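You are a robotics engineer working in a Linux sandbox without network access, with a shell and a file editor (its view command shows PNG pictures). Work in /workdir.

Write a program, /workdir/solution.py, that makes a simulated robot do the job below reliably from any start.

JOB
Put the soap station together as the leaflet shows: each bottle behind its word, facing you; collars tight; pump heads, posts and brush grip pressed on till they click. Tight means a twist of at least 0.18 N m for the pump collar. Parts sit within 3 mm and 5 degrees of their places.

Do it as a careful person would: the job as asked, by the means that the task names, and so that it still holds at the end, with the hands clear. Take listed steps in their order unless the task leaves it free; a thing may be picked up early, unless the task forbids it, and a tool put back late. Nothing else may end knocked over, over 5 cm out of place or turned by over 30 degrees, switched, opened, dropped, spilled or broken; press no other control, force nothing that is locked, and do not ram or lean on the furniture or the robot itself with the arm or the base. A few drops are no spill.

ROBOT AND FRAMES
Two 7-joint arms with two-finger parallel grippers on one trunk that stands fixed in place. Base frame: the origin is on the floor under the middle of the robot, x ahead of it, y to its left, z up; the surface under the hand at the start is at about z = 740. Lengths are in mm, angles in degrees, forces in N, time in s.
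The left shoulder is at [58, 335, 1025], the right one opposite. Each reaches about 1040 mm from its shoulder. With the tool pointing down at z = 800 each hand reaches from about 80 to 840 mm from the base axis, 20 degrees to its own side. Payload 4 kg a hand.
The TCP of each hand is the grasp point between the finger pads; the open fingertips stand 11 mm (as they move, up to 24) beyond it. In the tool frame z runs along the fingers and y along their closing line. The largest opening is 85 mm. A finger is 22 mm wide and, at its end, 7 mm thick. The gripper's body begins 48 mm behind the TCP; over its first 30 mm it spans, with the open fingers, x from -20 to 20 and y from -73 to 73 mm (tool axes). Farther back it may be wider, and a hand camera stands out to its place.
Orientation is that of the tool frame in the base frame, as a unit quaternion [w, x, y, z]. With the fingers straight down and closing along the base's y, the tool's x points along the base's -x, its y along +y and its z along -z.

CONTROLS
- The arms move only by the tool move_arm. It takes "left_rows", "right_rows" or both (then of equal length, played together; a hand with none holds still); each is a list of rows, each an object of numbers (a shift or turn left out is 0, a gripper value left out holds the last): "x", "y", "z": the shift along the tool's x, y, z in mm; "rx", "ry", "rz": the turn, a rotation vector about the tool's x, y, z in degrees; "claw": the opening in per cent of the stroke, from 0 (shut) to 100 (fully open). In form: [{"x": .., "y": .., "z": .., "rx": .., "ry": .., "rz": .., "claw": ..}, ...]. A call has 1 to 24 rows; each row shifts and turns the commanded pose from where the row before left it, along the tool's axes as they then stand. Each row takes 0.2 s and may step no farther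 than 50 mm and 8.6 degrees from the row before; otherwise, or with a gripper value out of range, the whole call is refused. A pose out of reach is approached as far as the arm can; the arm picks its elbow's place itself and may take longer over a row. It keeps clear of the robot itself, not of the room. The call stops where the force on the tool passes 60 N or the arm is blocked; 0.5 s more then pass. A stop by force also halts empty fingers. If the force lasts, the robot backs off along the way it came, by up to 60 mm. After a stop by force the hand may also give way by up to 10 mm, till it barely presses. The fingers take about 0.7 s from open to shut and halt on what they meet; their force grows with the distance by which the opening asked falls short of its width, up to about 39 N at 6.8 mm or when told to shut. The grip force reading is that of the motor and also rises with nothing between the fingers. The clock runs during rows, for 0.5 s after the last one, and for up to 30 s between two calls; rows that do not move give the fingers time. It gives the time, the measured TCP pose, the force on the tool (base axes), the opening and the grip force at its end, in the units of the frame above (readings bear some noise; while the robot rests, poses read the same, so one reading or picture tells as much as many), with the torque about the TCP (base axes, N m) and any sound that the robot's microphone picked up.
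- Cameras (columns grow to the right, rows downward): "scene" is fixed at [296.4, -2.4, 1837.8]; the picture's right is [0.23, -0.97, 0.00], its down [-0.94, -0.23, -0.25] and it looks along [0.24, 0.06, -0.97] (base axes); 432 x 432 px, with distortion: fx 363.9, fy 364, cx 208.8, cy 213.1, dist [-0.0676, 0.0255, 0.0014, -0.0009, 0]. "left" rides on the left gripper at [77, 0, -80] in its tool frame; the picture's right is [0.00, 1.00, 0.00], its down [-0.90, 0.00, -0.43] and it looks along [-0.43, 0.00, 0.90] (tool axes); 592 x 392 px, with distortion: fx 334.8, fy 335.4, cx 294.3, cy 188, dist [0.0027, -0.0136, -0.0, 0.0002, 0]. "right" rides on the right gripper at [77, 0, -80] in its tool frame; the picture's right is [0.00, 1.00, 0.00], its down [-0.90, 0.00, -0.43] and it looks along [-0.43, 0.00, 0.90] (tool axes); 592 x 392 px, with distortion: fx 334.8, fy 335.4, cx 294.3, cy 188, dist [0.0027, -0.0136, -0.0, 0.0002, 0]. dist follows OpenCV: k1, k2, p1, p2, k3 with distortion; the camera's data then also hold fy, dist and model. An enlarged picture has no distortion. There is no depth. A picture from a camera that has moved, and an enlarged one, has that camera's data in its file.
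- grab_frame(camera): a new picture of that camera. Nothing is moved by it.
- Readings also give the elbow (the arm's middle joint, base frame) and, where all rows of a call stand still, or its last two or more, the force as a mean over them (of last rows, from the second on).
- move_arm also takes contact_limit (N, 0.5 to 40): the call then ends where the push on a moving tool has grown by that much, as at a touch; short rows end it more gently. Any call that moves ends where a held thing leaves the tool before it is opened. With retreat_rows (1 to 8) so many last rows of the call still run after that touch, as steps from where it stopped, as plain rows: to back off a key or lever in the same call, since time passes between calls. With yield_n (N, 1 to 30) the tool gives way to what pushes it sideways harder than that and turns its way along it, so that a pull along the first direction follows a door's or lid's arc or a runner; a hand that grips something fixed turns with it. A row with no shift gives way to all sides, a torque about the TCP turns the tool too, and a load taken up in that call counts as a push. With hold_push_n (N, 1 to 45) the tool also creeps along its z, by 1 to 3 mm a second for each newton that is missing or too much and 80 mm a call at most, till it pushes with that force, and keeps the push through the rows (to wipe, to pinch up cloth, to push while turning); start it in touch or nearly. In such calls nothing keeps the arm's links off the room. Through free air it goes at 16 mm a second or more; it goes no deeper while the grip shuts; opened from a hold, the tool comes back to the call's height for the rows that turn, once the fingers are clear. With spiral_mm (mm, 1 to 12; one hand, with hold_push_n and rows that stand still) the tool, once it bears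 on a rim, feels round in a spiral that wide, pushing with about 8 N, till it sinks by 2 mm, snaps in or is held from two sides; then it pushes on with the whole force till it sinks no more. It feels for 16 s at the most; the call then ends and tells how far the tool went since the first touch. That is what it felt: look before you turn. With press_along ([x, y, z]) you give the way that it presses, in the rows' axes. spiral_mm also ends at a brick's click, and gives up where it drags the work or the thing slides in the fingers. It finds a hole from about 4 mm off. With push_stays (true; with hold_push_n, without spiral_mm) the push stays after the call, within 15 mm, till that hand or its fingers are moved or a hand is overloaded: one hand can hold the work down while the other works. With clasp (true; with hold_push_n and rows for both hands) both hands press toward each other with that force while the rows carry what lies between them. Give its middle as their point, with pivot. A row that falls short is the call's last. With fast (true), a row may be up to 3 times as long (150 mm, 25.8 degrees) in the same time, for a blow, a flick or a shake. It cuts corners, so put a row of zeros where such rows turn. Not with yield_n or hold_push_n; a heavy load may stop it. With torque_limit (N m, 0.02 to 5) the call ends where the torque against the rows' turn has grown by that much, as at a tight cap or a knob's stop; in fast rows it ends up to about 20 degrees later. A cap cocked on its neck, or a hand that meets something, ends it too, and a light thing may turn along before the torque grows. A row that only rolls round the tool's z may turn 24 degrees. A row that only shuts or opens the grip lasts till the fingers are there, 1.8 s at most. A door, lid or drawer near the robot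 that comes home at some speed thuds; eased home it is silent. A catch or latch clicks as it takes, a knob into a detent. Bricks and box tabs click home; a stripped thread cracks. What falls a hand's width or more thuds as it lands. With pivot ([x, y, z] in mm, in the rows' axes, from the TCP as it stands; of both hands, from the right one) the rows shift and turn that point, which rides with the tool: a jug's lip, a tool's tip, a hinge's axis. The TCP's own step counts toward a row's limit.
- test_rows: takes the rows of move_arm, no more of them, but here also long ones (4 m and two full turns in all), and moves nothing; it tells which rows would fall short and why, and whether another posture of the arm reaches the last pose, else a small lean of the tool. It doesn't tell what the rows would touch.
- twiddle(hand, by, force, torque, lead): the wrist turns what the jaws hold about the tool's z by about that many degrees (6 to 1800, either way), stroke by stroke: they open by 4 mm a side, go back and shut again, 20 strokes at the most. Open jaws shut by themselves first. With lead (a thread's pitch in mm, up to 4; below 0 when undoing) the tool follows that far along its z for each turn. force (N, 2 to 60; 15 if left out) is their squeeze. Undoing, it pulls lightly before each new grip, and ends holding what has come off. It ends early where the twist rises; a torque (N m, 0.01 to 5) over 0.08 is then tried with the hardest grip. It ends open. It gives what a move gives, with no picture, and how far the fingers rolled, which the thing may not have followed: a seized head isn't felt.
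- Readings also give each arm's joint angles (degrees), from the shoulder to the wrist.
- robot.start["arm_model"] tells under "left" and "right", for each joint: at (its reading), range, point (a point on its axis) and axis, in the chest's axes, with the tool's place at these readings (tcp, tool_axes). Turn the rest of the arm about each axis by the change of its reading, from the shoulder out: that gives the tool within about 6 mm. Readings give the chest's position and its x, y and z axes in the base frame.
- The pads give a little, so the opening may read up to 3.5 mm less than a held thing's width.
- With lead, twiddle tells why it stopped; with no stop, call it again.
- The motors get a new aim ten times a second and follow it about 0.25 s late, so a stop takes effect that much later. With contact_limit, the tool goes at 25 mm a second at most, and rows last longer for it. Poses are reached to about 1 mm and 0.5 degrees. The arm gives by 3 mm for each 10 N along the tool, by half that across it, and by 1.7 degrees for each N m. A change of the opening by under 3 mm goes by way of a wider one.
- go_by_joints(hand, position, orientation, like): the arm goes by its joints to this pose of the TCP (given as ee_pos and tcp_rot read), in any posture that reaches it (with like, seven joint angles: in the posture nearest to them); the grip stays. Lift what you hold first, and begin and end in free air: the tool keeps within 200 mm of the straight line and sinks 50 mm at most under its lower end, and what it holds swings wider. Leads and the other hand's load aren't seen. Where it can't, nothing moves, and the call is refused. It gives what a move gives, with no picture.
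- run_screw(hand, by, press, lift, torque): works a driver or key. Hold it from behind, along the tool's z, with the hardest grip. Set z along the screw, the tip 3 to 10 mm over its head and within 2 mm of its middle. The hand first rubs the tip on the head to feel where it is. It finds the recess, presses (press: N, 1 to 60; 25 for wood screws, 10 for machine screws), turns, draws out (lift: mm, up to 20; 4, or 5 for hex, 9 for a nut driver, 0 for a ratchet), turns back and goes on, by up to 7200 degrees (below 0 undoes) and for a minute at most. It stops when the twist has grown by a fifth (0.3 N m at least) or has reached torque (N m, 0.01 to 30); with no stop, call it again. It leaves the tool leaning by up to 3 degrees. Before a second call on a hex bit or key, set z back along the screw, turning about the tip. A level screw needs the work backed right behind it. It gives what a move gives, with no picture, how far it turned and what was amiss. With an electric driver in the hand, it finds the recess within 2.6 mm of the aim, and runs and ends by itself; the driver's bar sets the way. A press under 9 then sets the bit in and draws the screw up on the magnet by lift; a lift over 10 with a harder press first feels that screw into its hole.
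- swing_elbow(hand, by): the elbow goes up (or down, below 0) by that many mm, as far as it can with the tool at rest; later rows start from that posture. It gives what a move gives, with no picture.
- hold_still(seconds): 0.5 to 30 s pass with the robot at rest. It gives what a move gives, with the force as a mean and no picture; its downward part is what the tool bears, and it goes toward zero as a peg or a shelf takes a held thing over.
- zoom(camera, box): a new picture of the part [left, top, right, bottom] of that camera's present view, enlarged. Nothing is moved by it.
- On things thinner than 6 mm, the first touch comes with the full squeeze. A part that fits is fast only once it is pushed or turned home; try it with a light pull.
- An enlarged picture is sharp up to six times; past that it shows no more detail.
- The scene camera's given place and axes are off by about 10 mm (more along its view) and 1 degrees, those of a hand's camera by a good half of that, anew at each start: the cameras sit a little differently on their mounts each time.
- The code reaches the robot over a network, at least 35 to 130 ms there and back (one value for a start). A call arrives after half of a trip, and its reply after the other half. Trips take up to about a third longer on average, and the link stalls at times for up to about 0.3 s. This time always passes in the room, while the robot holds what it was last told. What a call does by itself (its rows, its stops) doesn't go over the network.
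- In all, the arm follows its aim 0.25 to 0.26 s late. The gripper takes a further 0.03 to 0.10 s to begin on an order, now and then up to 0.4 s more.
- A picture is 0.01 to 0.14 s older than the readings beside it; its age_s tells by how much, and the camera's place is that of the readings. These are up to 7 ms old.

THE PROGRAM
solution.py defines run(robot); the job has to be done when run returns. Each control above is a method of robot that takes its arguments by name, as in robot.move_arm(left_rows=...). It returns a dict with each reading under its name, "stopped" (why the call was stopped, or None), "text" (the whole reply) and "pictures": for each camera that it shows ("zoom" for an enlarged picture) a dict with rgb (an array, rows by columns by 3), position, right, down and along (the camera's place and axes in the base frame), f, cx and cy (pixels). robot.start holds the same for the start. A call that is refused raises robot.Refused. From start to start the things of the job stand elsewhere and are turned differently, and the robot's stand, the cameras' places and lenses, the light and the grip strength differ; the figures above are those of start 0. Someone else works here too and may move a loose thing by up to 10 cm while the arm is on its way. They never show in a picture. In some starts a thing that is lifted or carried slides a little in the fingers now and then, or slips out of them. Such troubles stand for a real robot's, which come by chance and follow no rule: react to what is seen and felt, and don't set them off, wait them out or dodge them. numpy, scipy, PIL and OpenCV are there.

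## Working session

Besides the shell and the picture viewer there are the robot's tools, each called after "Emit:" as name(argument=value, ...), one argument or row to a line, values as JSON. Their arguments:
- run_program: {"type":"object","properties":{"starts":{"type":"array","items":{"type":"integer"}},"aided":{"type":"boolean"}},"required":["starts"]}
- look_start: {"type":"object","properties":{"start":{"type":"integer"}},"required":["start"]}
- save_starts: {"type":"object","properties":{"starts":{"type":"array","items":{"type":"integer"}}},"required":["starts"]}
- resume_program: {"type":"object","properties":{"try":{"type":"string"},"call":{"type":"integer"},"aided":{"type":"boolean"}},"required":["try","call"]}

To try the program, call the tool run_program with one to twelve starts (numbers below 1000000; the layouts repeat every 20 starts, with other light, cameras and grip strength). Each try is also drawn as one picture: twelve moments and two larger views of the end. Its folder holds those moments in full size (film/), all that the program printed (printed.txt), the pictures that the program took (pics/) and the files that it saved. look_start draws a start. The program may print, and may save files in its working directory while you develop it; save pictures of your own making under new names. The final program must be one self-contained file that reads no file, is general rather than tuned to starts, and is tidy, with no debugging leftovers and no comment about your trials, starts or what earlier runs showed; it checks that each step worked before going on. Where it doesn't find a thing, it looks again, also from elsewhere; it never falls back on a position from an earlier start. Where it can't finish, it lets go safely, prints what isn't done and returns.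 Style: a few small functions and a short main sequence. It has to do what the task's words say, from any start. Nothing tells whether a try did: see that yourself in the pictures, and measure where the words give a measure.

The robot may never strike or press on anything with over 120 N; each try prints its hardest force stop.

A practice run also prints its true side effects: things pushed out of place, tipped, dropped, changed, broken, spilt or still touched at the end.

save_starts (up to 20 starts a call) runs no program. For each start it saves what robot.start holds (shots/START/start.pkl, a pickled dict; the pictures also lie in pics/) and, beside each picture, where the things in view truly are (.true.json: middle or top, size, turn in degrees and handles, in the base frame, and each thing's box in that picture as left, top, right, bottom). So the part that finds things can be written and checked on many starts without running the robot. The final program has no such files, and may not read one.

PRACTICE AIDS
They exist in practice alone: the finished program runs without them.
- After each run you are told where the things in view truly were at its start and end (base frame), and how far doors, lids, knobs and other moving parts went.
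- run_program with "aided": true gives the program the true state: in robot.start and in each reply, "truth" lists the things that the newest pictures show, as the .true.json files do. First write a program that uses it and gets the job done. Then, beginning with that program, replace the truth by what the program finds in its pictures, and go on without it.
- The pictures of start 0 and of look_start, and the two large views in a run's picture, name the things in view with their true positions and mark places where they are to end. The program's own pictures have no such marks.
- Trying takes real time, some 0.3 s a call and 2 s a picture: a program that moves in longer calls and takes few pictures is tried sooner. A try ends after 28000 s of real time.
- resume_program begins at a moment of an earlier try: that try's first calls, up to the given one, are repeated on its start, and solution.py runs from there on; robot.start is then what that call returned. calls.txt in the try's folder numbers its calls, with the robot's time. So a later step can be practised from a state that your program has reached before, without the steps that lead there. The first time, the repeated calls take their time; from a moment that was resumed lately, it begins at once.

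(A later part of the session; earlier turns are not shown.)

```bash
cd /workdir && cat src/g_plan.py src/h_job.py src/z_dev.py
```

```text
# ---------------------------------------------------------------- choosing grasps

SPARE_TAKING, SPARE_LEAVING = 16, 10


class Carry:
    """A way to move a thing: the arm, the tool's pose in the thing's frame, and the pose in which the thing ends."""

    def __init__(self, arm, thing, hold, goal):
        self.arm, self.thing, self.hold, self.goal = arm, thing, hold, goal


def fingertips_above(T, kind, height):
    """The tool's pose, raised if need be till its fingertips are at that height."""
    corners = [(side, 0, fingertip(kind.width)) for side in (-11, 11)]
    return raised(T, max(0, height - apply(T, corners)[:, 2].min()))


def hover(T, thing):
    return fingertips_above(T, thing.kind, thing.skin[:, 2].max() + 12)


def slant(T):
    """How far the tool leans from straight down; endless if the fingers don't close on a level."""
    return round(180 - lean_of(T)) if abs(T[2, 1]) < 0.05 else np.inf


def holds(thing, steepest):
    """Poses of the tool, in the thing's frame, in which the fingers can shut on it as it stands or lies."""
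    kind, foot = thing.kind, thing.skin[:, 2].min()
    for yaw, tilt in itertools.product(kind.grip_yaws, range(-180, 180, 15)):
        along, across = np.cos(np.radians(tilt)), np.sin(np.radians(tilt))
        height = kind.grip + max(6 * along, -20 * along) + 11 * abs(across)
        T = thing.T @ pose((*kind.grip_at, height), yaw, 180 + tilt) @ pose((0, 0, 6 - fingertip(kind.width)))
        T = fingertips_above(T, kind, foot + 2)
        if slant(T) <= steepest and Thing(hand(kind.width + SPARE_TAKING), T).gap([thing]) > 0.5:
            yield inv(thing.T) @ T


def alike(kind, goal):
    """All the poses in which the thing is as good as at the goal."""
    return [goal @ pose(yaw=yaw) for yaw in range(0, 360, 360 if kind.worded else kind.period or 20)]


def ways_to_carry(bench, things, goals, steepest=52, lifted=True):
    """The ways to take one of the things to one of the goals, best first, each with the tool's poses above both ends."""
    ways, known = [], {}

    def cramp(T, thing, spare):
        key = thing, spare, tuple(T.round(2).flat)
        if key not in known:
            open_hand = Thing(hand(thing.kind.width + spare), T)
            gap = open_hand.gap(bench.things(thing)) if open_hand.skin[:, 2].min() > TABLE + 1 else 0
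            known[key] = (4 / gap) ** 2 if gap > 1.5 else np.inf
        return known[key]

    for thing in things:
        top = bench.top(thing)
        for arm, hold, goal in itertools.product(bench.arms, holds(thing, steepest), goals):
            ends = [thing.T @ hold, goal @ hold]
            if slant(ends[1]) > steepest:
                continue
            high = [raised(T, top + (max(hold[2, 3], 24) if lifted else 24) - T[2, 3]) for T in ends]
            cost = sum(arm.strain(T) for T in ends + high) / 2
            if cost < np.inf:
                cost += sum((slant(T) / 30) ** 2 for T in ends) / 2
                cost += abs(arm.wind(ends[0]) - arm.wind(ends[1])) / 600 + 0.1 * (arm is not bench.active)
                cost += cramp(ends[0], thing, SPARE_TAKING) + cramp(ends[1], thing, SPARE_LEAVING)
                ways.append((cost, Carry(arm, thing, hold, goal), high))
    return sorted((way for way in ways if way[0] < np.inf), key=lambda way: way[0])


def plan(bench, things, goals, steepest=52, lifted=True):
    """The best way to carry that an arm can really follow, or None if there is none."""
    ways = ways_to_carry(bench, things, goals, steepest, lifted)
    for arm in dict.fromkeys(carry.arm for _, carry, _ in ways):
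        bench.use(arm)
        for cost, carry, high in [way for way in ways if way[1].arm is arm][:8]:
            start, end = carry.thing.T @ carry.hold, carry.goal @ carry.hold
            route = bench.route(arm, start)
            if arm.can_follow([route[0], route[-1], start, *([*high, end] if lifted else [end, high[1]])]):
                log("PLAN", kind_name(carry.thing.kind), arm.side, cost, "tilts", slant(start), slant(end), "winds", arm.wind(start), arm.wind(end), "to", end[:3, 3], lean_of(carry.goal))
                return carry
    return None


def free_places(bench, thing, rest, near, keep_off):
    """For a few free spots of the table, the nearest first: the poses in which the thing may rest there."""
    points = np.c_[bench.spots.real, bench.spots.imag, np.full(len(bench.spots), TABLE + 4)]
    room = clearance(points, [*bench.things(thing), *keep_off], 200)
    spots = bench.spots[room > norm(apply(rest, thing.kind.skin)[:, :2], axis=1).max() + 25]
    for _ in range(6):
        if len(spots):
            spot = spots[abs(spots - near[:2, 3] @ (1, 1j)).argmin()]
            yield [pose((spot.real, spot.imag, 0), yaw_of(near) + turn) @ rest for turn in range(0, 360, 30)]
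            spots = spots[abs(spots - spot) > 60]


def plan_aside(bench, thing, near, keep_off=(), seat=None):
    """A way to put the thing down on the table near a pose, such that it can be taken on to its seat from there.

    One that has fallen is stood up if it can be; else it is laid where that can be done, in two steps if upside down.
    """
    kind = thing.kind
    leans = [0] * (not kind.holder) + [lean for lean in kind.leans if lean == kind.leans[0] or lean > 135]
    for step, lean in enumerate(leans):
        for goals in free_places(bench, thing, kind.resting(lean), near, keep_off):
            onward = alike(kind, pose((*apply(goals[0], kind.middle)[:2], 0)) @ kind.resting(leans[step - 1])) if step else seat
            for _, carry, _ in ways_to_carry(bench, [thing], goals):
                pass
    raise Unfinished("I find no free place to put a part down")


def plan_turn(bench):
    """The poses through which the base is slid to turn it round, and the ground that it covers on the way."""
    start, yaw = bench.base.T[:3, 3], yaw_of(bench.base.T)
    skins = [(thing.skin, 100 if thing in bench.fixed or thing.kind.holder else 1) for thing in bench.things(bench.base)]
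    ways = []
    for shift in itertools.product(range(-200, 1, 20), range(-80, 81, 20), [0]):
        pivot, home = start + shift, start + np.multiply(shift, min(1, 40 / max(1, norm(shift))))
        ground = [Thing(TURNING_CIRCLE, pose(pivot))]
        ground += [Thing(FOOTPRINT, T) for T in (pose((pivot + start) / 2, yaw), pose(home, -90))]
        cost = sum(weight for skin, weight in skins if clearance(skin, ground).min() < 8)
        ways.append((cost + norm(shift) / 100 + 100 * (home[0] > 690), [pose(pivot, yaw), pose(pivot, -90), pose(home, -90)], ground))
    cost, poses, ground = min(ways, key=lambda way: way[0])
    log("turn", cost, poses[0][:3, 3] - start)
    if cost >= 100:
        raise Unfinished("there is no room to turn the base")
    return poses, ground


# ---------------------------------------------------------------- handling

def refit(bench, thing, view):
    """Correct a resting thing's place from a close view."""
    seen, turns = Thing(thing.kind, thing.T), bool(thing.kind.period) or not thing.upright
    share = fit(seen, [view], bench.things(thing), 10, (4, 4, 0, 0, 0, 3 * turns))
    log_fit("refit", seen, share)
    if share < 0.4:
        raise Lost(thing)
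    if share >= 0.4:
        bench.shift(thing, seen.T)


def take(bench, carry):
    """Look at the thing from close by, and shut the fingers on it."""
    arm, thing = carry.arm, carry.thing
    bench.use(arm)
    bench.travel(arm, hover(thing.T @ carry.hold, thing), opening=thing.kind.width + SPARE_TAKING)
    refit(bench, thing, arm.look())
    grasp = thing.T @ carry.hold
    if not arm.settle(raised(hover(grasp, thing), -6)) or arm.move(grasp, 8, contact_limit=6)["stopped"]:
        arm.move(hover(grasp, thing), 15)
        raise Lost(thing)
    arm.grip(0)
    if abs(arm.opening - thing.kind.width) > 3.5:
        release(arm, thing)
        raise Lost(thing)
    miss = step_of(inv(arm.T) @ grasp)[:3] * (1, 0, 1)
    arm.load, arm.held, arm.origin = thing, pose(miss) @ inv(carry.hold), thing.T
    arm.sight = arm.look()


def release(arm, thing):
    arm.load = None
    arm.grip(thing.kind.width + SPARE_LEAVING)
    arm.move(hover(arm.aim, thing), 20)


def seen_in_hand(view, kind, guess, reach=3, freedom=(0.5,) * 6):
    """How well the view shows a thing near a guessed pose in the tool frame, and the pose there that fits."""
    seen = Thing(kind, view.tool @ guess)
    share = fit(seen, [view], (), reach, freedom, frame=view.tool)
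    return np.nan_to_num(share), inv(view.tool) @ seen.T


def allow_for_slide(arm, view):
    """Note the load's new pose in the fingers, if the view clearly shows it elsewhere than the earlier one did."""
    kind, down, freedom = arm.load.kind, -arm.T[2, :3], (2, 0.5, 2, 0.5, 2, 1.5)
    before = seen_in_hand(arm.sight, kind, arm.held, 5, freedom)[1]
    then, now = (seen_in_hand(each, kind, before)[0] for each in (arm.sight, view))
    log_fit("hand", Thing(kind, view.tool @ before), now)
    log("   held", float(then), float(now))
    if now > then - 0.15:
        return
    slides = [pose(depth * down + (side, 0, 0)) for depth in range(0, 28, 4) for side in (-5, 0, 5)]
    slides += [pose(2 * down, pitch=pitch) for pitch in (-10, -5, 5, 10)]
    share, after = max((seen_in_hand(view, kind, slide @ before, 8, freedom) for slide in slides),
                       key=lambda way: way[0] - abs(step_of(way[1] @ inv(before))) @ np.repeat((0.004, 0.01), 3))
    gain, loss = share - now, then - seen_in_hand(arm.sight, kind, after)[0]
    log("   slide", step_of(after @ inv(before)), float(gain), float(loss))
    if gain > 0.15 and loss > 0.1 and norm(after[:3, 3] - before[:3, 3]) > 2.2:
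        log("SLID")
        arm.held, arm.sight = after @ inv(before) @ arm.held, view


def bring(bench, arm, goal):
    """Carry the load to just above the goal, and return the view from there."""
    bench.travel(arm, raised(goal, arm.load.kind.entry + 20) @ inv(arm.held))
    view = arm.look()
    allow_for_slide(arm, view)
    return view


def feel_in(arm, goal, click=False):
    """Let the load down into its place; tell if it went in, or clicked if it has to.

    Where it bears on a rim, it is lifted a little and tried at the likeliest spot not yet ruled out.
    """
    spots = np.add.outer(np.arange(-20, 21), 1j * np.arange(-20, 21)).ravel() / 4
    odds, aim, heights, clicks = np.exp(-abs(spots) ** 2 / 8), goal, [], arm.clicks
    entry, force, pace = arm.load.kind.entry, 3.5, 2
    if not arm.settle(raised(goal, entry + 18) @ inv(arm.held)):
        return False
    for attempt in range(16):
        arm.move(raised(aim, -3 - force / 2) @ inv(arm.held), pace, contact_limit=force)
        check_hold(arm)
        x, y, high = arm.load.T[:3, 3] - goal[:3, 3]
        log("   touch", attempt, np.array([x, y, high]))
        stuck = high > min(heights, default=np.inf) - 1.5
        heights.append(high)
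        inside = high < max(entry - 1.5, heights[0] - 2)
        if arm.clicks > clicks if click else -4 < high < (5.5 if stuck else 3):
            return True
        if high < -4:
            return False
        if stuck:
            odds *= 1 - 0.9 * np.exp(-abs(spots - complex(x, y)) ** 2 / 1.2)
            aim = pose((spots[odds.argmax()].real, spots[odds.argmax()].imag, 0)) @ goal
            arm.move(raised(aim, high + 2) @ inv(arm.held), 15)
        elif inside:
            odds *= np.exp(-abs(spots - complex(x, y)) ** 2 / 8)
        force, pace = (min(22, 14 + attempt if inside else 5 + 1.5 * attempt), 2) if click else (7 if inside else 4, 1)
    return inside and not click


def set_down(bench, arm, goal):
    thing = arm.load
    bring(bench, arm, goal)
    feel_in(arm, goal)
    thing.T = goal
    release(arm, thing)


def put_aside(bench, thing, near, keep_off=()):
    carry = plan_aside(bench, thing, near, keep_off)
    take(bench, carry)
    set_down(bench, carry.arm, carry.goal)
    find_again(bench, thing)


def seat_pose(bench, seat):
    """The pose of a seat, and the thing that bears it: the base, or the part at the foot of the same stack."""
    goal = bench.base.T @ pose(seat)
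    for part in bench.mounted:
        if norm(part.T[:2, 3] - goal[:2, 3]) < 8:
            goal[:2, 3] = part.T[:2, 3]
            return goal, part
    return goal, bench.base


def sits(bench, arm, thing, goal):
    """Tell if the thing shows at the goal, from where the hand is or else from two more sides, and note its yaw."""
    views = [arm.look()]
    for winds in ((), (80, 230)):
        views += bench.views_of(arm, goal[:3, 3], winds, 280)
        guesses = [Thing(thing.kind, goal @ pose(yaw=yaw)) for yaw in ((0, -7, 7, -14, 14) if thing.kind is HEAD else (0,))]
        shares = np.nan_to_num([fit(seen, views, bench.things(thing), 8, (2, 2, 2, 2, 2, 3)) for seen in guesses])
        off = step_of(inv(goal) @ guesses[shares.argmax()].T)
        log_fit("seated", guesses[shares.argmax()], shares.max())
        log("   off its seat", off, shares * 100)
        if shares.max() > 0.4 and norm(off[:3]) < 4 and norm(off[3:5]) < 5:
            thing.T = goal @ pose(yaw=off[5])
            return True
    return False


def put_on(bench, carry, seat):
    """Bring the part to its seat, press it home and see that it stays there."""
    arm, thing = carry.arm, carry.thing
    goal, bearer = seat_pose(bench, seat)
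    take(bench, carry)
    view = bring(bench, arm, carry.goal)
    try:
        refit(bench, bearer, view)
    except Lost:
        raise Lost(bench.base) from None
    goal = seat_pose(bench, seat)[0] @ inv(goal) @ carry.goal
    if not feel_in(arm, goal, thing.kind.click):
        raise Lost(thing)
    release(arm, thing)
    thing.T = goal
    if not sits(bench, arm, thing, goal) and not thing.kind.click:
        raise Lost(thing)


# ---------------------------------------------------------------- the steps

def persist(bench, step, *details):
    """Repeat a step till it tells that it is done, and look for whatever goes missing meanwhile."""
    for _ in range(12):
        try:
            put_back(bench)
            while bench.missing:
                find_again(bench, bench.missing.pop())
            if step(bench, *details):
                return
        except Lost as lost:
            log("LOST", kind_name(lost.thing.kind))
            bench.missing.add(bench.base if lost.thing in bench.mounted else lost.thing)
    raise Unfinished("it didn't work in several tries")


def put_back(bench):
    """Return whatever a hand holds to where it was taken."""
    for arm in bench.arms:
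        if arm.load:
            set_down(bench, arm, arm.origin)


def clear(bench, ground):
    """Put a part aside that stands on this ground; tell if none is left."""
    for thing in bench.loose:
        if not thing.kind.holder and clearance(thing.skin, ground).min() < 8:
            put_aside(bench, thing, thing.T, ground)
            return False
    return True


def shift_to(bench, thing, goal, lift, within):
    """Move and turn a thing where it stands, lifting it barely or not at all; tell if it is at the goal."""
    if abs(step_of(inv(goal) @ thing.T)).max() < within:
        return True
    carry = plan(bench, [thing], [goal], lifted=False)
    if not carry:
        raise Unfinished("I can't reach a part to turn it")
    take(bench, carry)
    arm = carry.arm
    for T in (thing.T, goal):
        stopped = arm.move(raised(T, lift) @ inv(arm.held), 20)["stopped"]
        check_hold(arm)
        if stopped:
            break
    arm.move(raised(arm.aim, -lift), 8)
    release(arm, thing)
    thing.T = pose((*thing.T[:2, 3], goal[2, 3]), yaw_of(thing.T))
    refit(bench, thing, arm.look())
    return False


def face_base(bench):
    """Have the words on the base face the robot."""
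    if abs(wrap(yaw_of(bench.base.T) + 90)) > 12:
        poses, ground = plan_turn(bench)
        persist(bench, clear, ground)
        for goal in poses:
            persist(bench, shift_to, bench.base, goal, 6, 4)


def mount(bench, kind, seat):
    """Put a part of this kind on its seat. One that lies, or that no hand can bring in one go, is put down anew first."""
    parts = [thing for thing in bench.loose if thing.kind is kind]
    goal = seat_pose(bench, seat)[0]
    carry = plan(bench, [thing for thing in parts if thing.upright or kind.holder], alike(kind, goal))
    if not carry:
        put_aside(bench, parts[0], pose((430, goal[1, 3] / 2, TABLE), yaw_of(goal)))
        return False
    put_on(bench, carry, seat)
    bench.loose.remove(carry.thing)
    bench.mounted.append(carry.thing)
    return True


def tighten(bench, collar):
    """Screw the collar down with an upright hand; tell if the twist rose to that of a tight collar."""
    carry = plan(bench, [collar], [collar.T], steepest=0, lifted=False)
    if not carry:
        raise Unfinished("I can't reach the collar to turn it")
    take(bench, carry)
    arm = carry.arm
    arm.move(raised(arm.aim, -4), 2, contact_limit=3)
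    arm.load = None
    reply = arm.note(arm.robot.twiddle(hand=arm.side, by=1080, lead=3, torque=0.3))
    collar.T = raised(collar.T, -5)
    release(arm, collar)
    return "torque asked for" in reply["text"]


def point_spout(bench, head):
    return shift_to(bench, head, pose(head.T[:3, 3], yaw_of(bench.base.T)), 0, 2.5)


def assemble(bench, todo):
    """Take the leaflet's steps in their order, striking each off the list when it is done."""
    survey(bench)
    face_base(bench)
    while todo:
        name, kind, seat = todo[0]
        log("STEP", name)
        persist(bench, mount, kind, seat)
        if kind is COLLAR:
            persist(bench, tighten, bench.mounted[-1])
        if kind is HEAD:
            persist(bench, point_spout, bench.mounted[-1])
        todo.pop(0)


def run(robot):
    bench, todo = Bench(robot), list(STEPS)
    try:
        assemble(bench, todo)
    except (Unfinished, robot.Refused) as trouble:
        print(f"Not done: {', '.join(name for name, _, _ in todo)} ({trouble}).")
    try:
        put_back(bench)
        for arm in bench.arms:
            bench.park(arm)
    except (Unfinished, Lost, robot.Refused):
        print("The hands could not be brought clear.")


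import pickle, time
np.set_printoptions(precision=1, suppress=True, linewidth=200)
_LOG = open('log.txt', 'w'); _SN = []; _S = dict(t=0, truth=None, tag='')
def log(*a): print(f"{_S['t']:4.0f}", *[f'{x:.2f}' if isinstance(x, float) else x for x in a], file=_LOG, flush=True)
def kind_name(k): return next(n for n, v in globals().items() if v is k)
def log_reply(arm, r):
    _S['t'] = r['t']; s = arm.side
    extra = [l for l in r['text'].split('\n') if not l.startswith(('t:', 'right_', 'left_', 'chest', 'left joints', 'right joints'))]
    log('   ', s[0], arm.T[:3, 3], 'F', np.array(r[s + '_force']), 'w', arm.opening, 'j', np.round(arm.joints).astype(int), extra or '')
def log_picture(arm, pic):
    _SN.append(dict(tag=_S['tag'], side=arm.side, pic=pic, T=arm.T.copy(), w=arm.opening, truth=_S['truth'], cal=arm.camera_error.copy(), t=_S['t']))
    with open('snaps.pk', 'ab') as f: pickle.dump(_SN[-1], f)
    log('picture', len(_SN) - 1)
_N = {'soap station base': BASE, 'sponge grate': GRATE, 'sponge divider': DIVIDER, 'brush head': BRUSH, 'brush grip': GRIP, 'white soap bottle': WHITE, 'teal soap bottle': TEAL, 'pump insert': INSERT, 'pump collar': COLLAR, 'pump head': HEAD, 'rail post': POST, 'cloth rail': RAIL}
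def log_fit(tag, thing, share):
    k = thing.kind; c = apply(thing.T, (0, -14.6 * (k is HEAD), k.height / 2))
    tr = [t for s in (_SN if tag == 'survey' else _SN[-1:]) for t in s['truth'] or [] if _N.get(t['name']) is k]
    t = min(tr, key=lambda t: norm(c - t['centre'])) if tr else None
    log('FIT', tag, kind_name(k), f'{share:.2f}', c, f'yaw {yaw_of(thing.T):.1f} tilt {np.degrees(np.arccos(min(1, thing.T[2, 2]))):.1f}', *(['| off', c - t['centre'], 'true yaw', t['yaw'], 'tilt', t['tilt']] if t else []))
    with open('snaps.pk', 'ab') as f: pickle.dump(dict(fit=tag, kind=kind_name(k), T=thing.T.copy(), share=share, n=len(_SN) - 1), f)
class _Spy:
    def __init__(s, r): s.r = r; s.start = r.start; s.Refused = r.Refused
    def __getattr__(s, n):
        def f(**kw):
            r = getattr(s.r, n)(**kw)
            if n == 'grab_frame': _S['truth'] = r.get('truth')
            return r
        return f
_run = run
def run(robot):
    t0 = time.process_time(); _run(_Spy(robot)); log('cpu', time.process_time() - t0)
```

```bash
cd /workdir && cat src/c_see.py src/d_find.py
```

```text
# ---------------------------------------------------------------- seeing

# Ranges of log(R/G), log(G/B) and log(G), each counted from the table's own colour.
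COLOURS = {"table": ((-0.07, 0.07), (-0.07, 0.07), (-0.35, 0.3)),
           "teal": ((-9, -0.55), (-0.45, -0.15), (-2, 1)),
           "grey": ((-0.38, -0.22), (-0.36, -0.22), (-1.2, 0.05)),
           "white": ((-0.3, -0.15), (-0.32, -0.15), (0.2, 2)),
           "steel": ((-0.3, -0.14), (-0.33, -0.16), (-0.15, 2)),
           "black": ((-0.33, -0.15), (-0.35, -0.15), (-9, -0.4)),
           "brown": ((-0.08, 0.3), (-0.18, 0.03), (-1.6, -0.35))}


def camera_pose(picture):
    T = pose(picture["position"])
    T[:3, :3] = Rotation.from_matrix(np.c_[picture["right"], picture["down"], picture["along"]]).as_matrix()
    return T


class View:
    """A hand camera's picture without distortion. The fingers are masked out."""

    def __init__(self, picture, arm):
        self.arm, self.tool, self.told = arm, arm.T, camera_pose(picture)
        self.K = np.array([[picture["f"], 0, picture["cx"]], [0, picture.get("fy", picture["f"]), picture["cy"]], [0, 0, 1]])
        size = picture["rgb"].shape[1::-1]
        maps = cv2.initUndistortRectifyMap(self.K, np.array(picture.get("dist", [0.0] * 5)), None, self.K, size, cv2.CV_32FC1)
        rgb = cv2.remap(picture["rgb"].astype(np.float32), *maps, cv2.INTER_CUBIC, borderMode=cv2.BORDER_REPLICATE)
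        self.image = np.log(cv2.GaussianBlur(rgb, (0, 0), 0.7).clip(0) + 20)
        self.free = self.beside(Thing(Shape(*fingers(arm.opening)), arm.T), 4)
        self.free[[0, 1, -2, -1]] = self.free[:, [0, 1, -2, -1]] = 0
        red, green, blue = np.log(cv2.GaussianBlur(rgb, (0, 0), 1).clip(0) + 4).transpose(2, 0, 1)
        wooden = (abs(red - green - 0.24) < 0.14) & (abs(green - blue - 0.3) < 0.14) & (green > 4.2)
        self.tones = [tone - np.median(tone[wooden] if wooden.any() else tone) for tone in (red - green, green - blue, green)]

    @property
    def T(self):
        return self.told @ self.arm.camera_error

    def project(self, points):
        q = apply(inv(self.T), points) @ self.K.T
        return q[..., :2] / q[..., 2:].clip(1)

    @staticmethod
    def read(image, pixels):
        return cv2.remap(image, np.float32(pixels), None, cv2.INTER_LINEAR)

    def colour(self, name):
        outside = [np.maximum(low - tone, tone - high) / margin
                   for tone, (low, high), margin in zip(self.tones, COLOURS[name], (0.08, 0.08, 0.2))]
        return (1 - np.max(outside, axis=0)).clip(0, 1)

    def beside(self, thing, margin):
        """A mask of the pixels that lie farther than margin from the thing."""
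        mask = np.ones(self.image.shape[:2], np.float32)
        for stack in thing.kind.hoops:
            corners = self.project(apply(thing.T, stack.reshape(-1, 3))).clip(-9000, 9000)
            cv2.fillConvexPoly(mask, cv2.convexHull(corners.round().astype(np.int32)), 0)
        return cv2.erode(mask, np.ones((2 * margin + 1,) * 2))

    def level_edges(self):
        """How clear an edge is at each pixel, as a vector at twice its angle on a level plane."""
        image = cv2.GaussianBlur(self.image, (0, 0), 350 / (self.T[2, 3] - TABLE))
        across, down = (cv2.Sobel(image, -1, *order, scale=1 / 8) for order in ((1, 0), (0, 1)))
        rows, columns = np.indices(image.shape[:2], np.float32)[..., None]
        plane = np.complex64(self.K @ self.T[:2, :3].T @ (1, 1j))
        doubled = ((across * (plane[0] - columns * plane[2]) + down * (plane[1] - rows * plane[2])) ** 2).sum(2)
        strength = (across ** 2 + down ** 2).sum(2)
        return doubled / (abs(doubled) + 1e-6) * strength / (strength + 0.001)

    def shows(self, points, things):
        """Which points lie in the picture with neither a finger nor one of the things before them."""
        seen = self.read(self.free, self.project(points)[None])[0] > 0.99
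        seen[seen] = unhidden(points[seen], self.T[:3, 3], things)
        return seen

    def snap(self, T, points, directions, reach):
        """Seek an edge across the model's at each point; give the points with one, its pixel and its normal."""
        pixels = self.project(apply(T, points))
        along = self.project(apply(T, points + 0.2 * directions)) - pixels
        normal = along[:, ::-1] * (1, -1) / norm(along, axis=1, keepdims=True).clip(1e-9)
        offsets = np.arange(-reach - 1, reach + 1.1, 0.5)
        track = pixels[:, None] + offsets[:, None] * normal[:, None]
        strip = sum(self.read(self.image, track + side * normal[:, None, ::-1] * (1, -1)) for side in (-1.5, 0, 1.5)) / 3
        slope = norm(strip[:, 2:] - strip[:, :-2], axis=2) * (self.read(self.free, track)[:, 1:-1] > 0.99)
        before, peak, after = slope[:, :-2], slope[:, 1:-1], slope[:, 2:]
        merit = (peak > np.maximum(before, after)) * (peak > 0.025) * np.sqrt(peak) * np.exp(-(offsets[2:-2] / reach) ** 2)
        best = np.arange(len(points)), merit.argmax(1)
        bend = (before + after - 2 * peak)[best].clip(None, -1e-6)
        shift = offsets[2:-2][best[1]] + 0.25 * (before - after)[best] / bend
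        found = merit[best] > 0
        return points[found], (pixels + shift[:, None] * normal)[found], normal[found]


def unhidden(points, eye, things):
    """March from each point to the eye and tell which ways pass through nothing."""
    rays = (eye - points) / norm(eye - points, axis=1, keepdims=True)
    gone, free = np.full(len(points), 1.0), np.ones(len(points), bool)
    for _ in range(24):
        going = np.flatnonzero(free & (gone < 220))
        if not len(going):
            break
        gap = clearance(points[going] + gone[going, None] * rays[going], things)
        free[going] = gap > -0.25
        gone[going] += np.maximum(gap, 1 + gone[going] / 8)
    return free


def visible_edges(thing, view, others):
    """The thing's edges that the view can show, in the thing's own frame."""
    points, directions = thing.kind.edges(apply(inv(thing.T), view.T[:3, 3]))
    seen = view.shows(apply(thing.T, points), [thing, *others])
    seen &= apply(thing.T, points)[:, 2] > TABLE - 3
    return points[seen], directions[seen]


FLAT = (20, 20, 0, 0, 0, 10)


def robust_solve(misses, x, scale):
    """Gauss-Newton steps that keep both the misses and x small; far misses count little."""
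    for _ in range(4):
        now = misses(x)
        slopes = np.array([misses(x + step) - now for step in 1e-4 * np.eye(len(x))]) / 1e-4
        weighted = slopes / (1 + (now / scale) ** 2)
        x = x - np.linalg.solve(weighted @ slopes.T + 4 * np.eye(len(x)), weighted @ now + 4 * x)
    return x


def fit(thing, views, others=(), reach=8, freedom=FLAT, frame=None, calibrate=False):
    """Move the thing till its edges lie on those in the views; return the share that do, or nan if it is hidden.

    freedom: how far it may have shifted and turned along the axes of frame (the room's, at the thing, if left out).
    With calibrate, the error of the camera's mount is found along with it.
    """
    start, error = thing.T, views[0].arm.camera_error
    frame = pose(start[:3, 3]) if frame is None else frame
    spread = np.r_[freedom, (10, 10, 10, 1, 1, 1) if calibrate else ()]

    def misses(x):
        thing.T = frame @ nudge(x[:6] * spread[:6]) @ inv(frame) @ start
        if calibrate:
            views[0].arm.camera_error = error @ nudge(x[6:] * spread[6:])
        return np.concatenate([((view.project(apply(thing.T, points)) - pixels) * normal).sum(1)
                               for view, points, pixels, normal in matches])

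    x = np.zeros(len(spread))
    for turn, width in enumerate(np.geomspace(reach, 2, 4 if reach < 12 else 6)):
        if turn % 2 == 0:
            edges = [(view, *visible_edges(thing, view, others)) for view in views]
            if sum(len(points) for _, points, _ in edges) < 20:
                return np.nan
        matches = [(view, *view.snap(thing.T, points, directions, width)) for view, points, directions in edges if len(points)]
        if sum(len(match[1]) for match in matches) < 12:
            return 0.0
        x = robust_solve(misses, x, width / 4)
        share = (abs(misses(x)) < 1).sum() / sum(len(points) for _, points, _ in edges)
    return share


class Mosaic:
    """Views laid over each other on level planes, where only what lies at that height agrees."""

    CELL = 2.0

    def __init__(self, views, low, high):
        self.views, self.low = views, complex(*low)
        self.size = tuple(int(n) for n in (np.array(high) - low) / self.CELL)
        self.masks = [view.free for view in views]
        self.edges = [view.level_edges() for view in views]

    def explain(self, thing):
        """Leave the thing's pixels out from now on."""
        self.masks = [mask * view.beside(thing, 2) for mask, view in zip(self.masks, self.views)]

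    def layers(self, heights, colour):
        """At each height: the share of views that show the colour, and their mean edge."""
        stacks = [np.dstack([np.ones_like(mask), view.colour(colour), edges.real, edges.imag]) * mask[..., None]
                  for view, mask, edges in zip(self.views, self.masks, self.edges)]
        for z in heights:
            plane = np.array([[self.CELL, 0, self.low.real], [0, self.CELL, self.low.imag], [0, 0, z], [0, 0, 1]])
            total = sum(cv2.warpPerspective(stack, view.K @ inv(view.T)[:3] @ plane, self.size, flags=cv2.INTER_LINEAR | cv2.WARP_INVERSE_MAP)
                        for view, stack in zip(self.views, stacks))
            total /= total[..., :1] + 0.3
            yield total[..., 1].copy(), total[..., 2] + 1j * total[..., 3]

    def offsets(self, shifts):
        """Shifts, given as x + iy, as steps through a flattened layer."""
        return (np.round(shifts.imag / self.CELL) * self.size[0] + np.round(shifts.real / self.CELL)).astype(np.int32)

    def spots(self, cells):
        return self.low + self.CELL * (cells % self.size[0] + 1j * (cells // self.size[0]))

    def search(self, kind, rest, area=True):
        """Scores and poses, best first, for a thing that stands or lies as rest does but for its place and yaw."""
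        rims, inward, heights = top_rims(Thing(kind, rest))
        levels, counts = np.unique(heights, return_counts=True)
        layers = list(self.layers(levels, kind.colour))
        width, least = (45, 0.6) if kind.radius > 100 else (9, 0.12)
        likely = (cv2.blur(layers[counts.argmax()][0], (width, width)) > least) & area
        cells = np.flatnonzero(likely).astype(np.int32)
        yaws = np.arange(0, 360 if lean_of(rest) > 30 else kind.period or 1, max(2, 200 / kind.span))
        scores = np.zeros((len(yaws), len(cells)))
        for score, turn in zip(scores, np.exp(1j * np.radians(yaws))):
            coloured = edged = 0
            for z, (share, edges) in zip(levels, layers):
                rim, normal = rims[heights == z] * turn, inward[heights == z] * turn
                coloured += share.take(self.offsets(rim + 2.5 * normal)[:, None] + cells, mode="clip").sum(0)
                edged += (np.complex64(normal.conj() ** 2) @ edges.take(self.offsets(rim)[:, None] + cells, mode="clip")).real
            score[:] = coloured * edged / len(rims) ** 2
        best, spots, found = scores.max(0), self.spots(cells), []
        while len(found) < 8 and best.max(initial=0) > 0.05:
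            k = best.argmax()
            found.append((best[k], pose((spots[k].real, spots[k].imag, 0), yaws[scores[:, k].argmax()]) @ rest))
            best[abs(spots - spots[k]) < 20] = 0
        return found

    def table(self):
        """The share of views that show bare table, and a mask of the table with all that stands in its midst."""
        share = next(self.layers([TABLE], "table"))[0]
        bare = cv2.morphologyEx(np.uint8(share > 0.35), cv2.MORPH_OPEN, np.ones((5, 5)))
        return share, cv2.morphologyEx(np.pad(bare, 50), cv2.MORPH_CLOSE, np.ones((91, 91)))[50:-50, 50:-50] > 0


def top_rims(thing):
    """Up to some 80 points of the outlines seen from above and their inward normals, both as x + iy, and their heights."""
    eye = thing.T[:3, 3] + (0, 0, 3000)
    points, directions = thing.kind.edges(apply(inv(thing.T), eye))
    points, directions = apply(thing.T, points), directions @ thing.T[:3, :3].T
    keep = unhidden(points, eye, [thing]) & (abs(directions[:, 2]) < 0.5) & (thing.distance(points + (0, 0, 8)) > 0.7)
    keep = np.random.default_rng(0).permutation(np.flatnonzero(keep))[:80]
    points, normals = points[keep], np.cross((0, 0, 1), directions[keep])
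    normals *= np.sign(thing.distance(points - normals - (0, 0, 1)) - thing.distance(points + normals - (0, 0, 1)))[:, None]
    return points[:, :2] @ (1, 1j), normals[:, :2] @ (1, 1j), 2 * np.round(points[:, 2] / 2)


def lettering(bottle, views, others):
    """How the band with the word stands out on the bottle's front, in the best view of it; nan if none shows it."""
    strips = [[(x, -26, z) for x in range(-19, 20, 2)] for z in (46, 48, 50, 58, 60, 62, 70, 72, 74)]
    points, best, mark = apply(bottle.T, strips), 250, np.nan
    for view in views:
        pixels = view.project(points)
        area = cv2.contourArea(np.float32(pixels[[0, 0, -1, -1], [0, -1, -1, 0]]))
        if area > best and view.shows(points.reshape(-1, 3), [bottle, *others]).all():
            below, band, above = view.read(view.image, pixels)[..., 0].reshape(3, 3, -1).mean(1)
            best, mark = area, abs(np.median(band - (below + above) / 2))
    return mark
```

```bash
cd /workdir && cat dev/t5.py dev/xdrop.py dev/t7.py dev/lg.py dev/sub.py build.sh; ls runs | tail -5; diff /tmp/src_021/g_plan.py src/g_plan.py | head -120
```

```text
# offline planner test on the true layouts
import sys; sys.path.insert(0,'/workdir/dev')
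from dv import *
from layouts import layout
class Rb:
    start={'chest position':[0,0,1025],'arm_model':{s:{'point':[0,[58,335*g,0]]} for s,g in(('left',1),('right',-1))},'t':0,
      **{s+k:v for s,g in(('left',1),('right',-1)) for k,v in(('_tcp_rot',[0,0,1,0]),('_ee_pos',[400,400*g,1050]),('_grip_width',85),('_joint angles',[0]*6+[100]))}}
    def test_rows(s,**k): return {'text':'ok'}
def make(k):
    b=Bench(Rb()); L=layout(k); th=true_things(L)
    th=sorted(th,key=lambda t:([BASE]+LOOSE).index(t.kind))
    for t in th: t.T[2,3]=TABLE+t.kind.holder
    b.base,*b.loose=th
    edge=max([b.base.T[0,3]+(110 if abs(abs(yaw_of(b.base.T))-90)<30 else 200)]+[t.T[0,3]+50 for t in b.loose if abs(t.T[1,3]-b.base.T[1,3]+30)<210])
    b.fixed=[holder(HOLDER,INSERT,th),holder(BOARD,POST,th),Thing(LEAFLET,pose((edge-10,b.base.T[1,3],TABLE),pitch=-65))]
    for f in sorted(glob.glob('/workdir/runs/01[3-9]*/log.txt')+glob.glob('/workdir/runs/0[2-9]*/log.txt')):
        if int(f.split('start')[1].split('/')[0])%20==k:
            for l in open(f):
                if ' leaflet (' in l:
                    w=l.split(); c=complex(w[2]); b.fixed[-1].T=pose((c.real,c.imag,TABLE),float(w[3]),-65)
    X,Y=np.meshgrid(np.arange(-290,90,2)+10*round(b.base.T[0,3]/10),np.arange(-540,500,2)+10*round(b.base.T[1,3]/10)); b.spots=(X+1j*Y).ravel()
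    return b
Bench.park=lambda s,a:None
if __name__=='__main__':
  out=[]
  def lg(*a):
      if a[0]=='PLAN': out.append(f"{a[1][:4]}:{a[2][0]}{a[5]:.0f}/{a[3]:.1f}"+(f"!{a[-2]:.1f},{a[-1]:.1f}" if max(a[-2:])>1 else ''))
  sol_dev.log=lg
  for k in map(int,sys.argv[1:] or range(20)):
    b=make(k); t0=time.time(); out.clear()
    def do(c): c.thing.T=c.goal; b.active=c.arm
    try:
      if abs(wrap(yaw_of(b.base.T)+90))>12:
        poses,ground=plan_turn(b); out.append(f'pivot{poses[0][:2,3]-b.base.T[:2,3]}')
        for t in b.loose:
            if not t.kind.holder and clearance(t.skin,ground).min()<8: do(plan_aside(b,t,t.T,ground))
        for g in poses:
            if abs(step_of(inv(g)@b.base.T)).max()>4:
                c=plan(b,[b.base],[g],lifted=False)
                if c: do(c)
                else: out.append('NOBASE'); b.base.T=g
        out.append('|')
      for name,kind,seat in STEPS:
        parts=[t for t in b.loose if t.kind is kind]
        for n in range(3):
            goal=seat_pose(b,seat)[0]; c=plan(b,parts,alike(kind,goal))
            if c or n==2: break
            out.append('RELAY '+name); do(plan_aside(b,parts[0],pose((430,goal[1,3]/2,0),yaw_of(goal))))
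        if not c: raise Unfinished(name)
        do(c); t=c.thing
        b.loose.remove(t); b.mounted.append(t)
        if kind is COLLAR:
            if not plan(b,[t],[t.T],0,False): out.append('NOTWIDDLE')
            t.T=raised(t.T,-5)
    except Unfinished as e: out.append('FAIL '+str(e))
    print(k,f'{time.time()-t0:.0f}s',' '.join(o for o in out if ':' not in o or float(o.split('/')[1].split('!')[0])>1.2 or o[:4] in('BASE','WHIT','TEAL')),flush=True)


# drop test: open the fingers somewhere on a carry
_rng = np.random.default_rng(int(time.time() * 1000) % 100000)
_DROP = {'kinds': (GRIP, COLLAR, INSERT, BRUSH, POST, GRATE, RAIL, HEAD), 'p': 0.4, 'seen': set()}
_travel = Bench.travel
def _drop_travel(self, arm, goal, opening=None):
    t = arm.load
    if t and t.kind in _DROP['kinds'] and t not in _DROP['seen']:
        _DROP['seen'].add(t)
        if _rng.random() < _DROP['p']:
            W = self.route(arm, goal); k = _rng.integers(1, len(W) - 1); f = _rng.uniform(0.15, 0.85)
            for w in W[:k]: arm.move(w, 30)
            P = arm.path(arm.aim, W[k], 30, 7.5); n = max(2, int(len(P) * f)); rows = rows_through([arm.aim, *P[:n]])
            high = t.skin[:, 2].min() - TABLE
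            rows[max(0, n - 2)]['claw'] = min(100, (t.kind.width + 25) / 0.85)
            arm.play(rows); arm.note(arm.robot.hold_still(seconds=1.5))
            log('DROPPED', kind_name(t.kind), t.T[:3, 3], 'leg', k, float(f))
            arm.load = None
            raise Lost(t)
    _travel(self, arm, goal, opening)
Bench.travel = _drop_travel
# offline test of sightings on recorded pictures: t7.py run t0 t1 KIND
import sys; sys.path.insert(0,'/workdir/dev')
from dv import *
class B:
    def __init__(s,th): s.all=th; s.fixed=[]; s.mounted=[]; s.base=next((t for t in th if t.kind is BASE),None)
    def things(s,*but): return [t for t in s.all if t not in but]
def test(run,t0,t1,kn,within=200):
    path=glob.glob(f'/workdir/runs/*{run}')[-1]+'/snaps.pk'
    P=[r for r in records(path) if 'pic' in r]; idx=[i for i,r in enumerate(P) if t0<=r['t']<=t1]
    V,arms=load(path,'run',set(idx)); V=[v for v in V if v]; kind=getattr(sol_dev,kn)
    tr=[t for v in V for t in v.truth]
    fallen=[t for t in tr if NAMES.get(t['name']) is kind and t['tilt']>20]
    print(run,len(V),'views; truth',fallen[:1])
    th=true_things([t for t in tr if t['tilt']<20]); thing=Thing(kind,pose((fallen[0]['centre'][0]+40,fallen[0]['centre'][1]-30,900)))
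    b=B(th+[thing]); t=time.time()
    sol_dev.log_fit=lambda tag,s,share: print('  ',tag,'%.2f'%share,apply(s.T,(0,0,kind.height/2)),'lean %.0f yaw %.0f'%(lean_of(s.T),yaw_of(s.T)))
    f=list(sightings(b,thing,V,within)); print('time',time.time()-t)
    if f: return [overlay(v,[Thing(kind,max(f,key=lambda w:w[0])[1])],3,crop=300) for v in V]
    return []
if __name__=='__main__':
    ims=[]
    for a in sys.argv[1:]:
        r,t0,t1,k=a.split(':'); ims+=test(r,float(t0),float(t1),k)
    sheet(ims,['']*len(ims),'/tmp/m.png',5)
#!/usr/bin/env python3
# brief log: lg.py run [from] [to] [drop-regex] ; env V=1 shows moves too
import sys,re,os,glob
run=glob.glob(f'/workdir/runs/*{sys.argv[1]}')[-1] if not os.path.isdir(sys.argv[1]) else sys.argv[1]
a=float(sys.argv[2]) if len(sys.argv)>2 else 0; b=float(sys.argv[3]) if len(sys.argv)>3 else 1e9; drop=sys.argv[4] if len(sys.argv)>4 else None
V=os.environ.get('V'); K=os.environ.get('K')
for l in open(run+'/log.txt'):
    try: t=float(l.split()[0])
    except: continue
    if not a<=t<=b: continue
    l=re.sub(r' +',' ',l.strip()).replace('[ ','[').replace('np.float64','')
    l=re.sub(r'; the commanded pose now lies[^\'"]*','',l).replace('the force on the tool changed by as much as was asked','TOUCH')
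    l=re.sub(r'stopped in row \d+ \(\w+ hand\): ','',l)
    if not V:
        if re.match(r'\d+ (move|picture) ',l) or 'every row is in reach' in l: continue
        if re.match(r'\d+ [lr] \[',l):
            if "['" not in l and '["' not in l: continue
            l=re.sub(r' j \[[^\]]*\]','',l)
            if re.search(r"\[['\"]TOUCH['\"]\]$",l): continue
    if drop and re.search(drop,l): continue
    if K and not re.search(K,l): continue
    print(l[:int(os.environ.get('W',190))])
def sub(f,a,b):
    f='/workdir/src/'+f; s=open(f).read(); assert s.count(a)==1,(f,a,s.count(a)); open(f,'w').write(s.replace(a,b))
def tail(f,marker,new):
    f='/workdir/src/'+f; s=open(f).read(); open(f,'w').write(s[:s.index(marker)]+new)
def func(f,name,new,indent=''):
    """replace def/class `name` by new"""
    import re
    f='/workdir/src/'+f; s=open(f).read()
    m=re.search(r'^'+indent+r'(def|class) '+name+r'\b.*?(?=^\n*'+(indent+r'(def |@)|^\n*' if indent else '')+r'[^\s]|\Z)',s[:] ,re.S|re.M)
    i=m.start(); body=s[i:].split('\n'); n=1
    while n<len(body) and (not body[n].strip() or body[n].startswith(indent+' ')): n+=1
    while not body[n-1].strip(): n-=1
    open(f,'w').write(s[:i]+new.strip('\n')+'\n'+'\n'.join(body[n:]))
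#!/bin/bash
cd /workdir; cat src/[a-z]_*.py > solution.py; python -m pyflakes solution.py 2>/dev/null; python -c "import ast;ast.parse(open('solution.py').read())"; wc -l solution.py
021_start101
021_start102
021_start105
021_start106
021_start107
33,34c33,35
<     for yaw, tilt in itertools.product(kind.grip_yaws, range(-150, 151, 15)):
<         height = kind.grip + abs(6 * np.cos(np.radians(tilt))) + abs(11 * np.sin(np.radians(tilt)))
---
>     for yaw, tilt in itertools.product(kind.grip_yaws, range(-180, 180, 15)):
>         along, across = np.cos(np.radians(tilt)), np.sin(np.radians(tilt))
>         height = kind.grip + max(6 * along, -20 * along) + 11 * abs(across)
46,47c47,48
< def plan(bench, things, goals, steepest=52, lifted=True):
<     """The best way to take one of the things to one of the goals, or None if there is none."""
---
> def ways_to_carry(bench, things, goals, steepest=52, lifted=True):
>     """The ways to take one of the things to one of the goals, best first, each with the tool's poses above both ends."""
61a63,64
>             if slant(ends[1]) > steepest:
>                 continue
64c67
<             if cost < np.inf and slant(ends[1]) <= steepest:
---
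>             if cost < np.inf:
69c72,77
<     ways = sorted((way for way in ways if way[0] < np.inf), key=lambda way: way[0])
---
>     return sorted((way for way in ways if way[0] < np.inf), key=lambda way: way[0])
> 
> 
> def plan(bench, things, goals, steepest=52, lifted=True):
>     """The best way to carry that an arm can really follow, or None if there is none."""
>     ways = ways_to_carry(bench, things, goals, steepest, lifted)
74,75c82,84
<             if arm.can_follow(bench.route(arm, start) + ([*high, end] if lifted else [end, high[1]])):
<                 log("PLAN", kind_name(carry.thing.kind), arm.side, cost, "tilt", np.degrees(np.arcsin(start[2, 0])), "winds", arm.wind(start), arm.wind(end), "cramp", cramp(start, carry.thing, SPARE_TAKING), cramp(end, carry.thing, SPARE_LEAVING))
---
>             route = bench.route(arm, start)
>             if arm.can_follow([route[0], route[-1], start, *([*high, end] if lifted else [end, high[1]])]):
>                 log("PLAN", kind_name(carry.thing.kind), arm.side, cost, "tilts", slant(start), slant(end), "winds", arm.wind(start), arm.wind(end), "to", end[:3, 3], lean_of(carry.goal))
80,81c89,99
< def plan_aside(bench, thing, near, keep_off=()):
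<     """A way to put the thing down on a free spot of the table, as near to the given pose as may be.
---
> def free_places(bench, thing, rest, near, keep_off):
>     """For a few free spots of the table, the nearest first: the poses in which the thing may rest there."""
>     points = np.c_[bench.spots.real, bench.spots.imag, np.full(len(bench.spots), TABLE + 4)]
>     room = clearance(points, [*bench.things(thing), *keep_off], 200)
>     spots = bench.spots[room > norm(apply(rest, thing.kind.skin)[:, :2], axis=1).max() + 25]
>     for _ in range(6):
>         if len(spots):
>             spot = spots[abs(spots - near[:2, 3] @ (1, 1j)).argmin()]
>             yield [pose((spot.real, spot.imag, 0), yaw_of(near) + turn) @ rest for turn in range(0, 360, 30)]
>             spots = spots[abs(spots - spot) > 60]
> 
83c101,104
<     It is stood up if it can stand; one that is upside down is laid on its side first.
---
> def plan_aside(bench, thing, near, keep_off=(), seat=None):
>     """A way to put the thing down on the table near a pose, such that it can be taken on to its seat from there.
> 
>     One that has fallen is stood up if it can be; else it is laid where that can be done, in two steps if upside down.
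85,97c106,112
<     kind, others = thing.kind, [*bench.things(thing), *keep_off]
<     rest = kind.resting(kind.leans[0] if kind.leans and (kind.holder or lean_of(thing.T) > 135) else 0)
<     room = clearance(np.c_[bench.spots.real, bench.spots.imag, np.full(len(bench.spots), TABLE + 4)], others, 200)
<     spots = bench.spots[room > norm(apply(rest, kind.skin)[:, :2], axis=1).max() + 25]
<     for _ in range(6):
<         if not len(spots):
<             break
<         spot = spots[abs(spots - near[:2, 3] @ (1, 1j)).argmin()]
<         goals = [pose((spot.real, spot.imag, 0), yaw_of(near) + turn) @ rest for turn in range(0, 360, 30)]
<         carry = plan(bench, [thing], goals[:1]) or plan(bench, [thing], goals[1:])
<         if carry:
<             return carry
<         spots = spots[abs(spots - spot) > 60]
---
>     kind = thing.kind
>     leans = [0] * (not kind.holder) + [lean for lean in kind.leans if lean == kind.leans[0] or lean > 135]
>     for step, lean in enumerate(leans):
>         for goals in free_places(bench, thing, kind.resting(lean), near, keep_off):
>             onward = alike(kind, pose((*apply(goals[0], kind.middle)[:2], 0)) @ kind.resting(leans[step - 1])) if step else seat
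>             for _, carry, _ in ways_to_carry(bench, [thing], goals):
>                 pass
```

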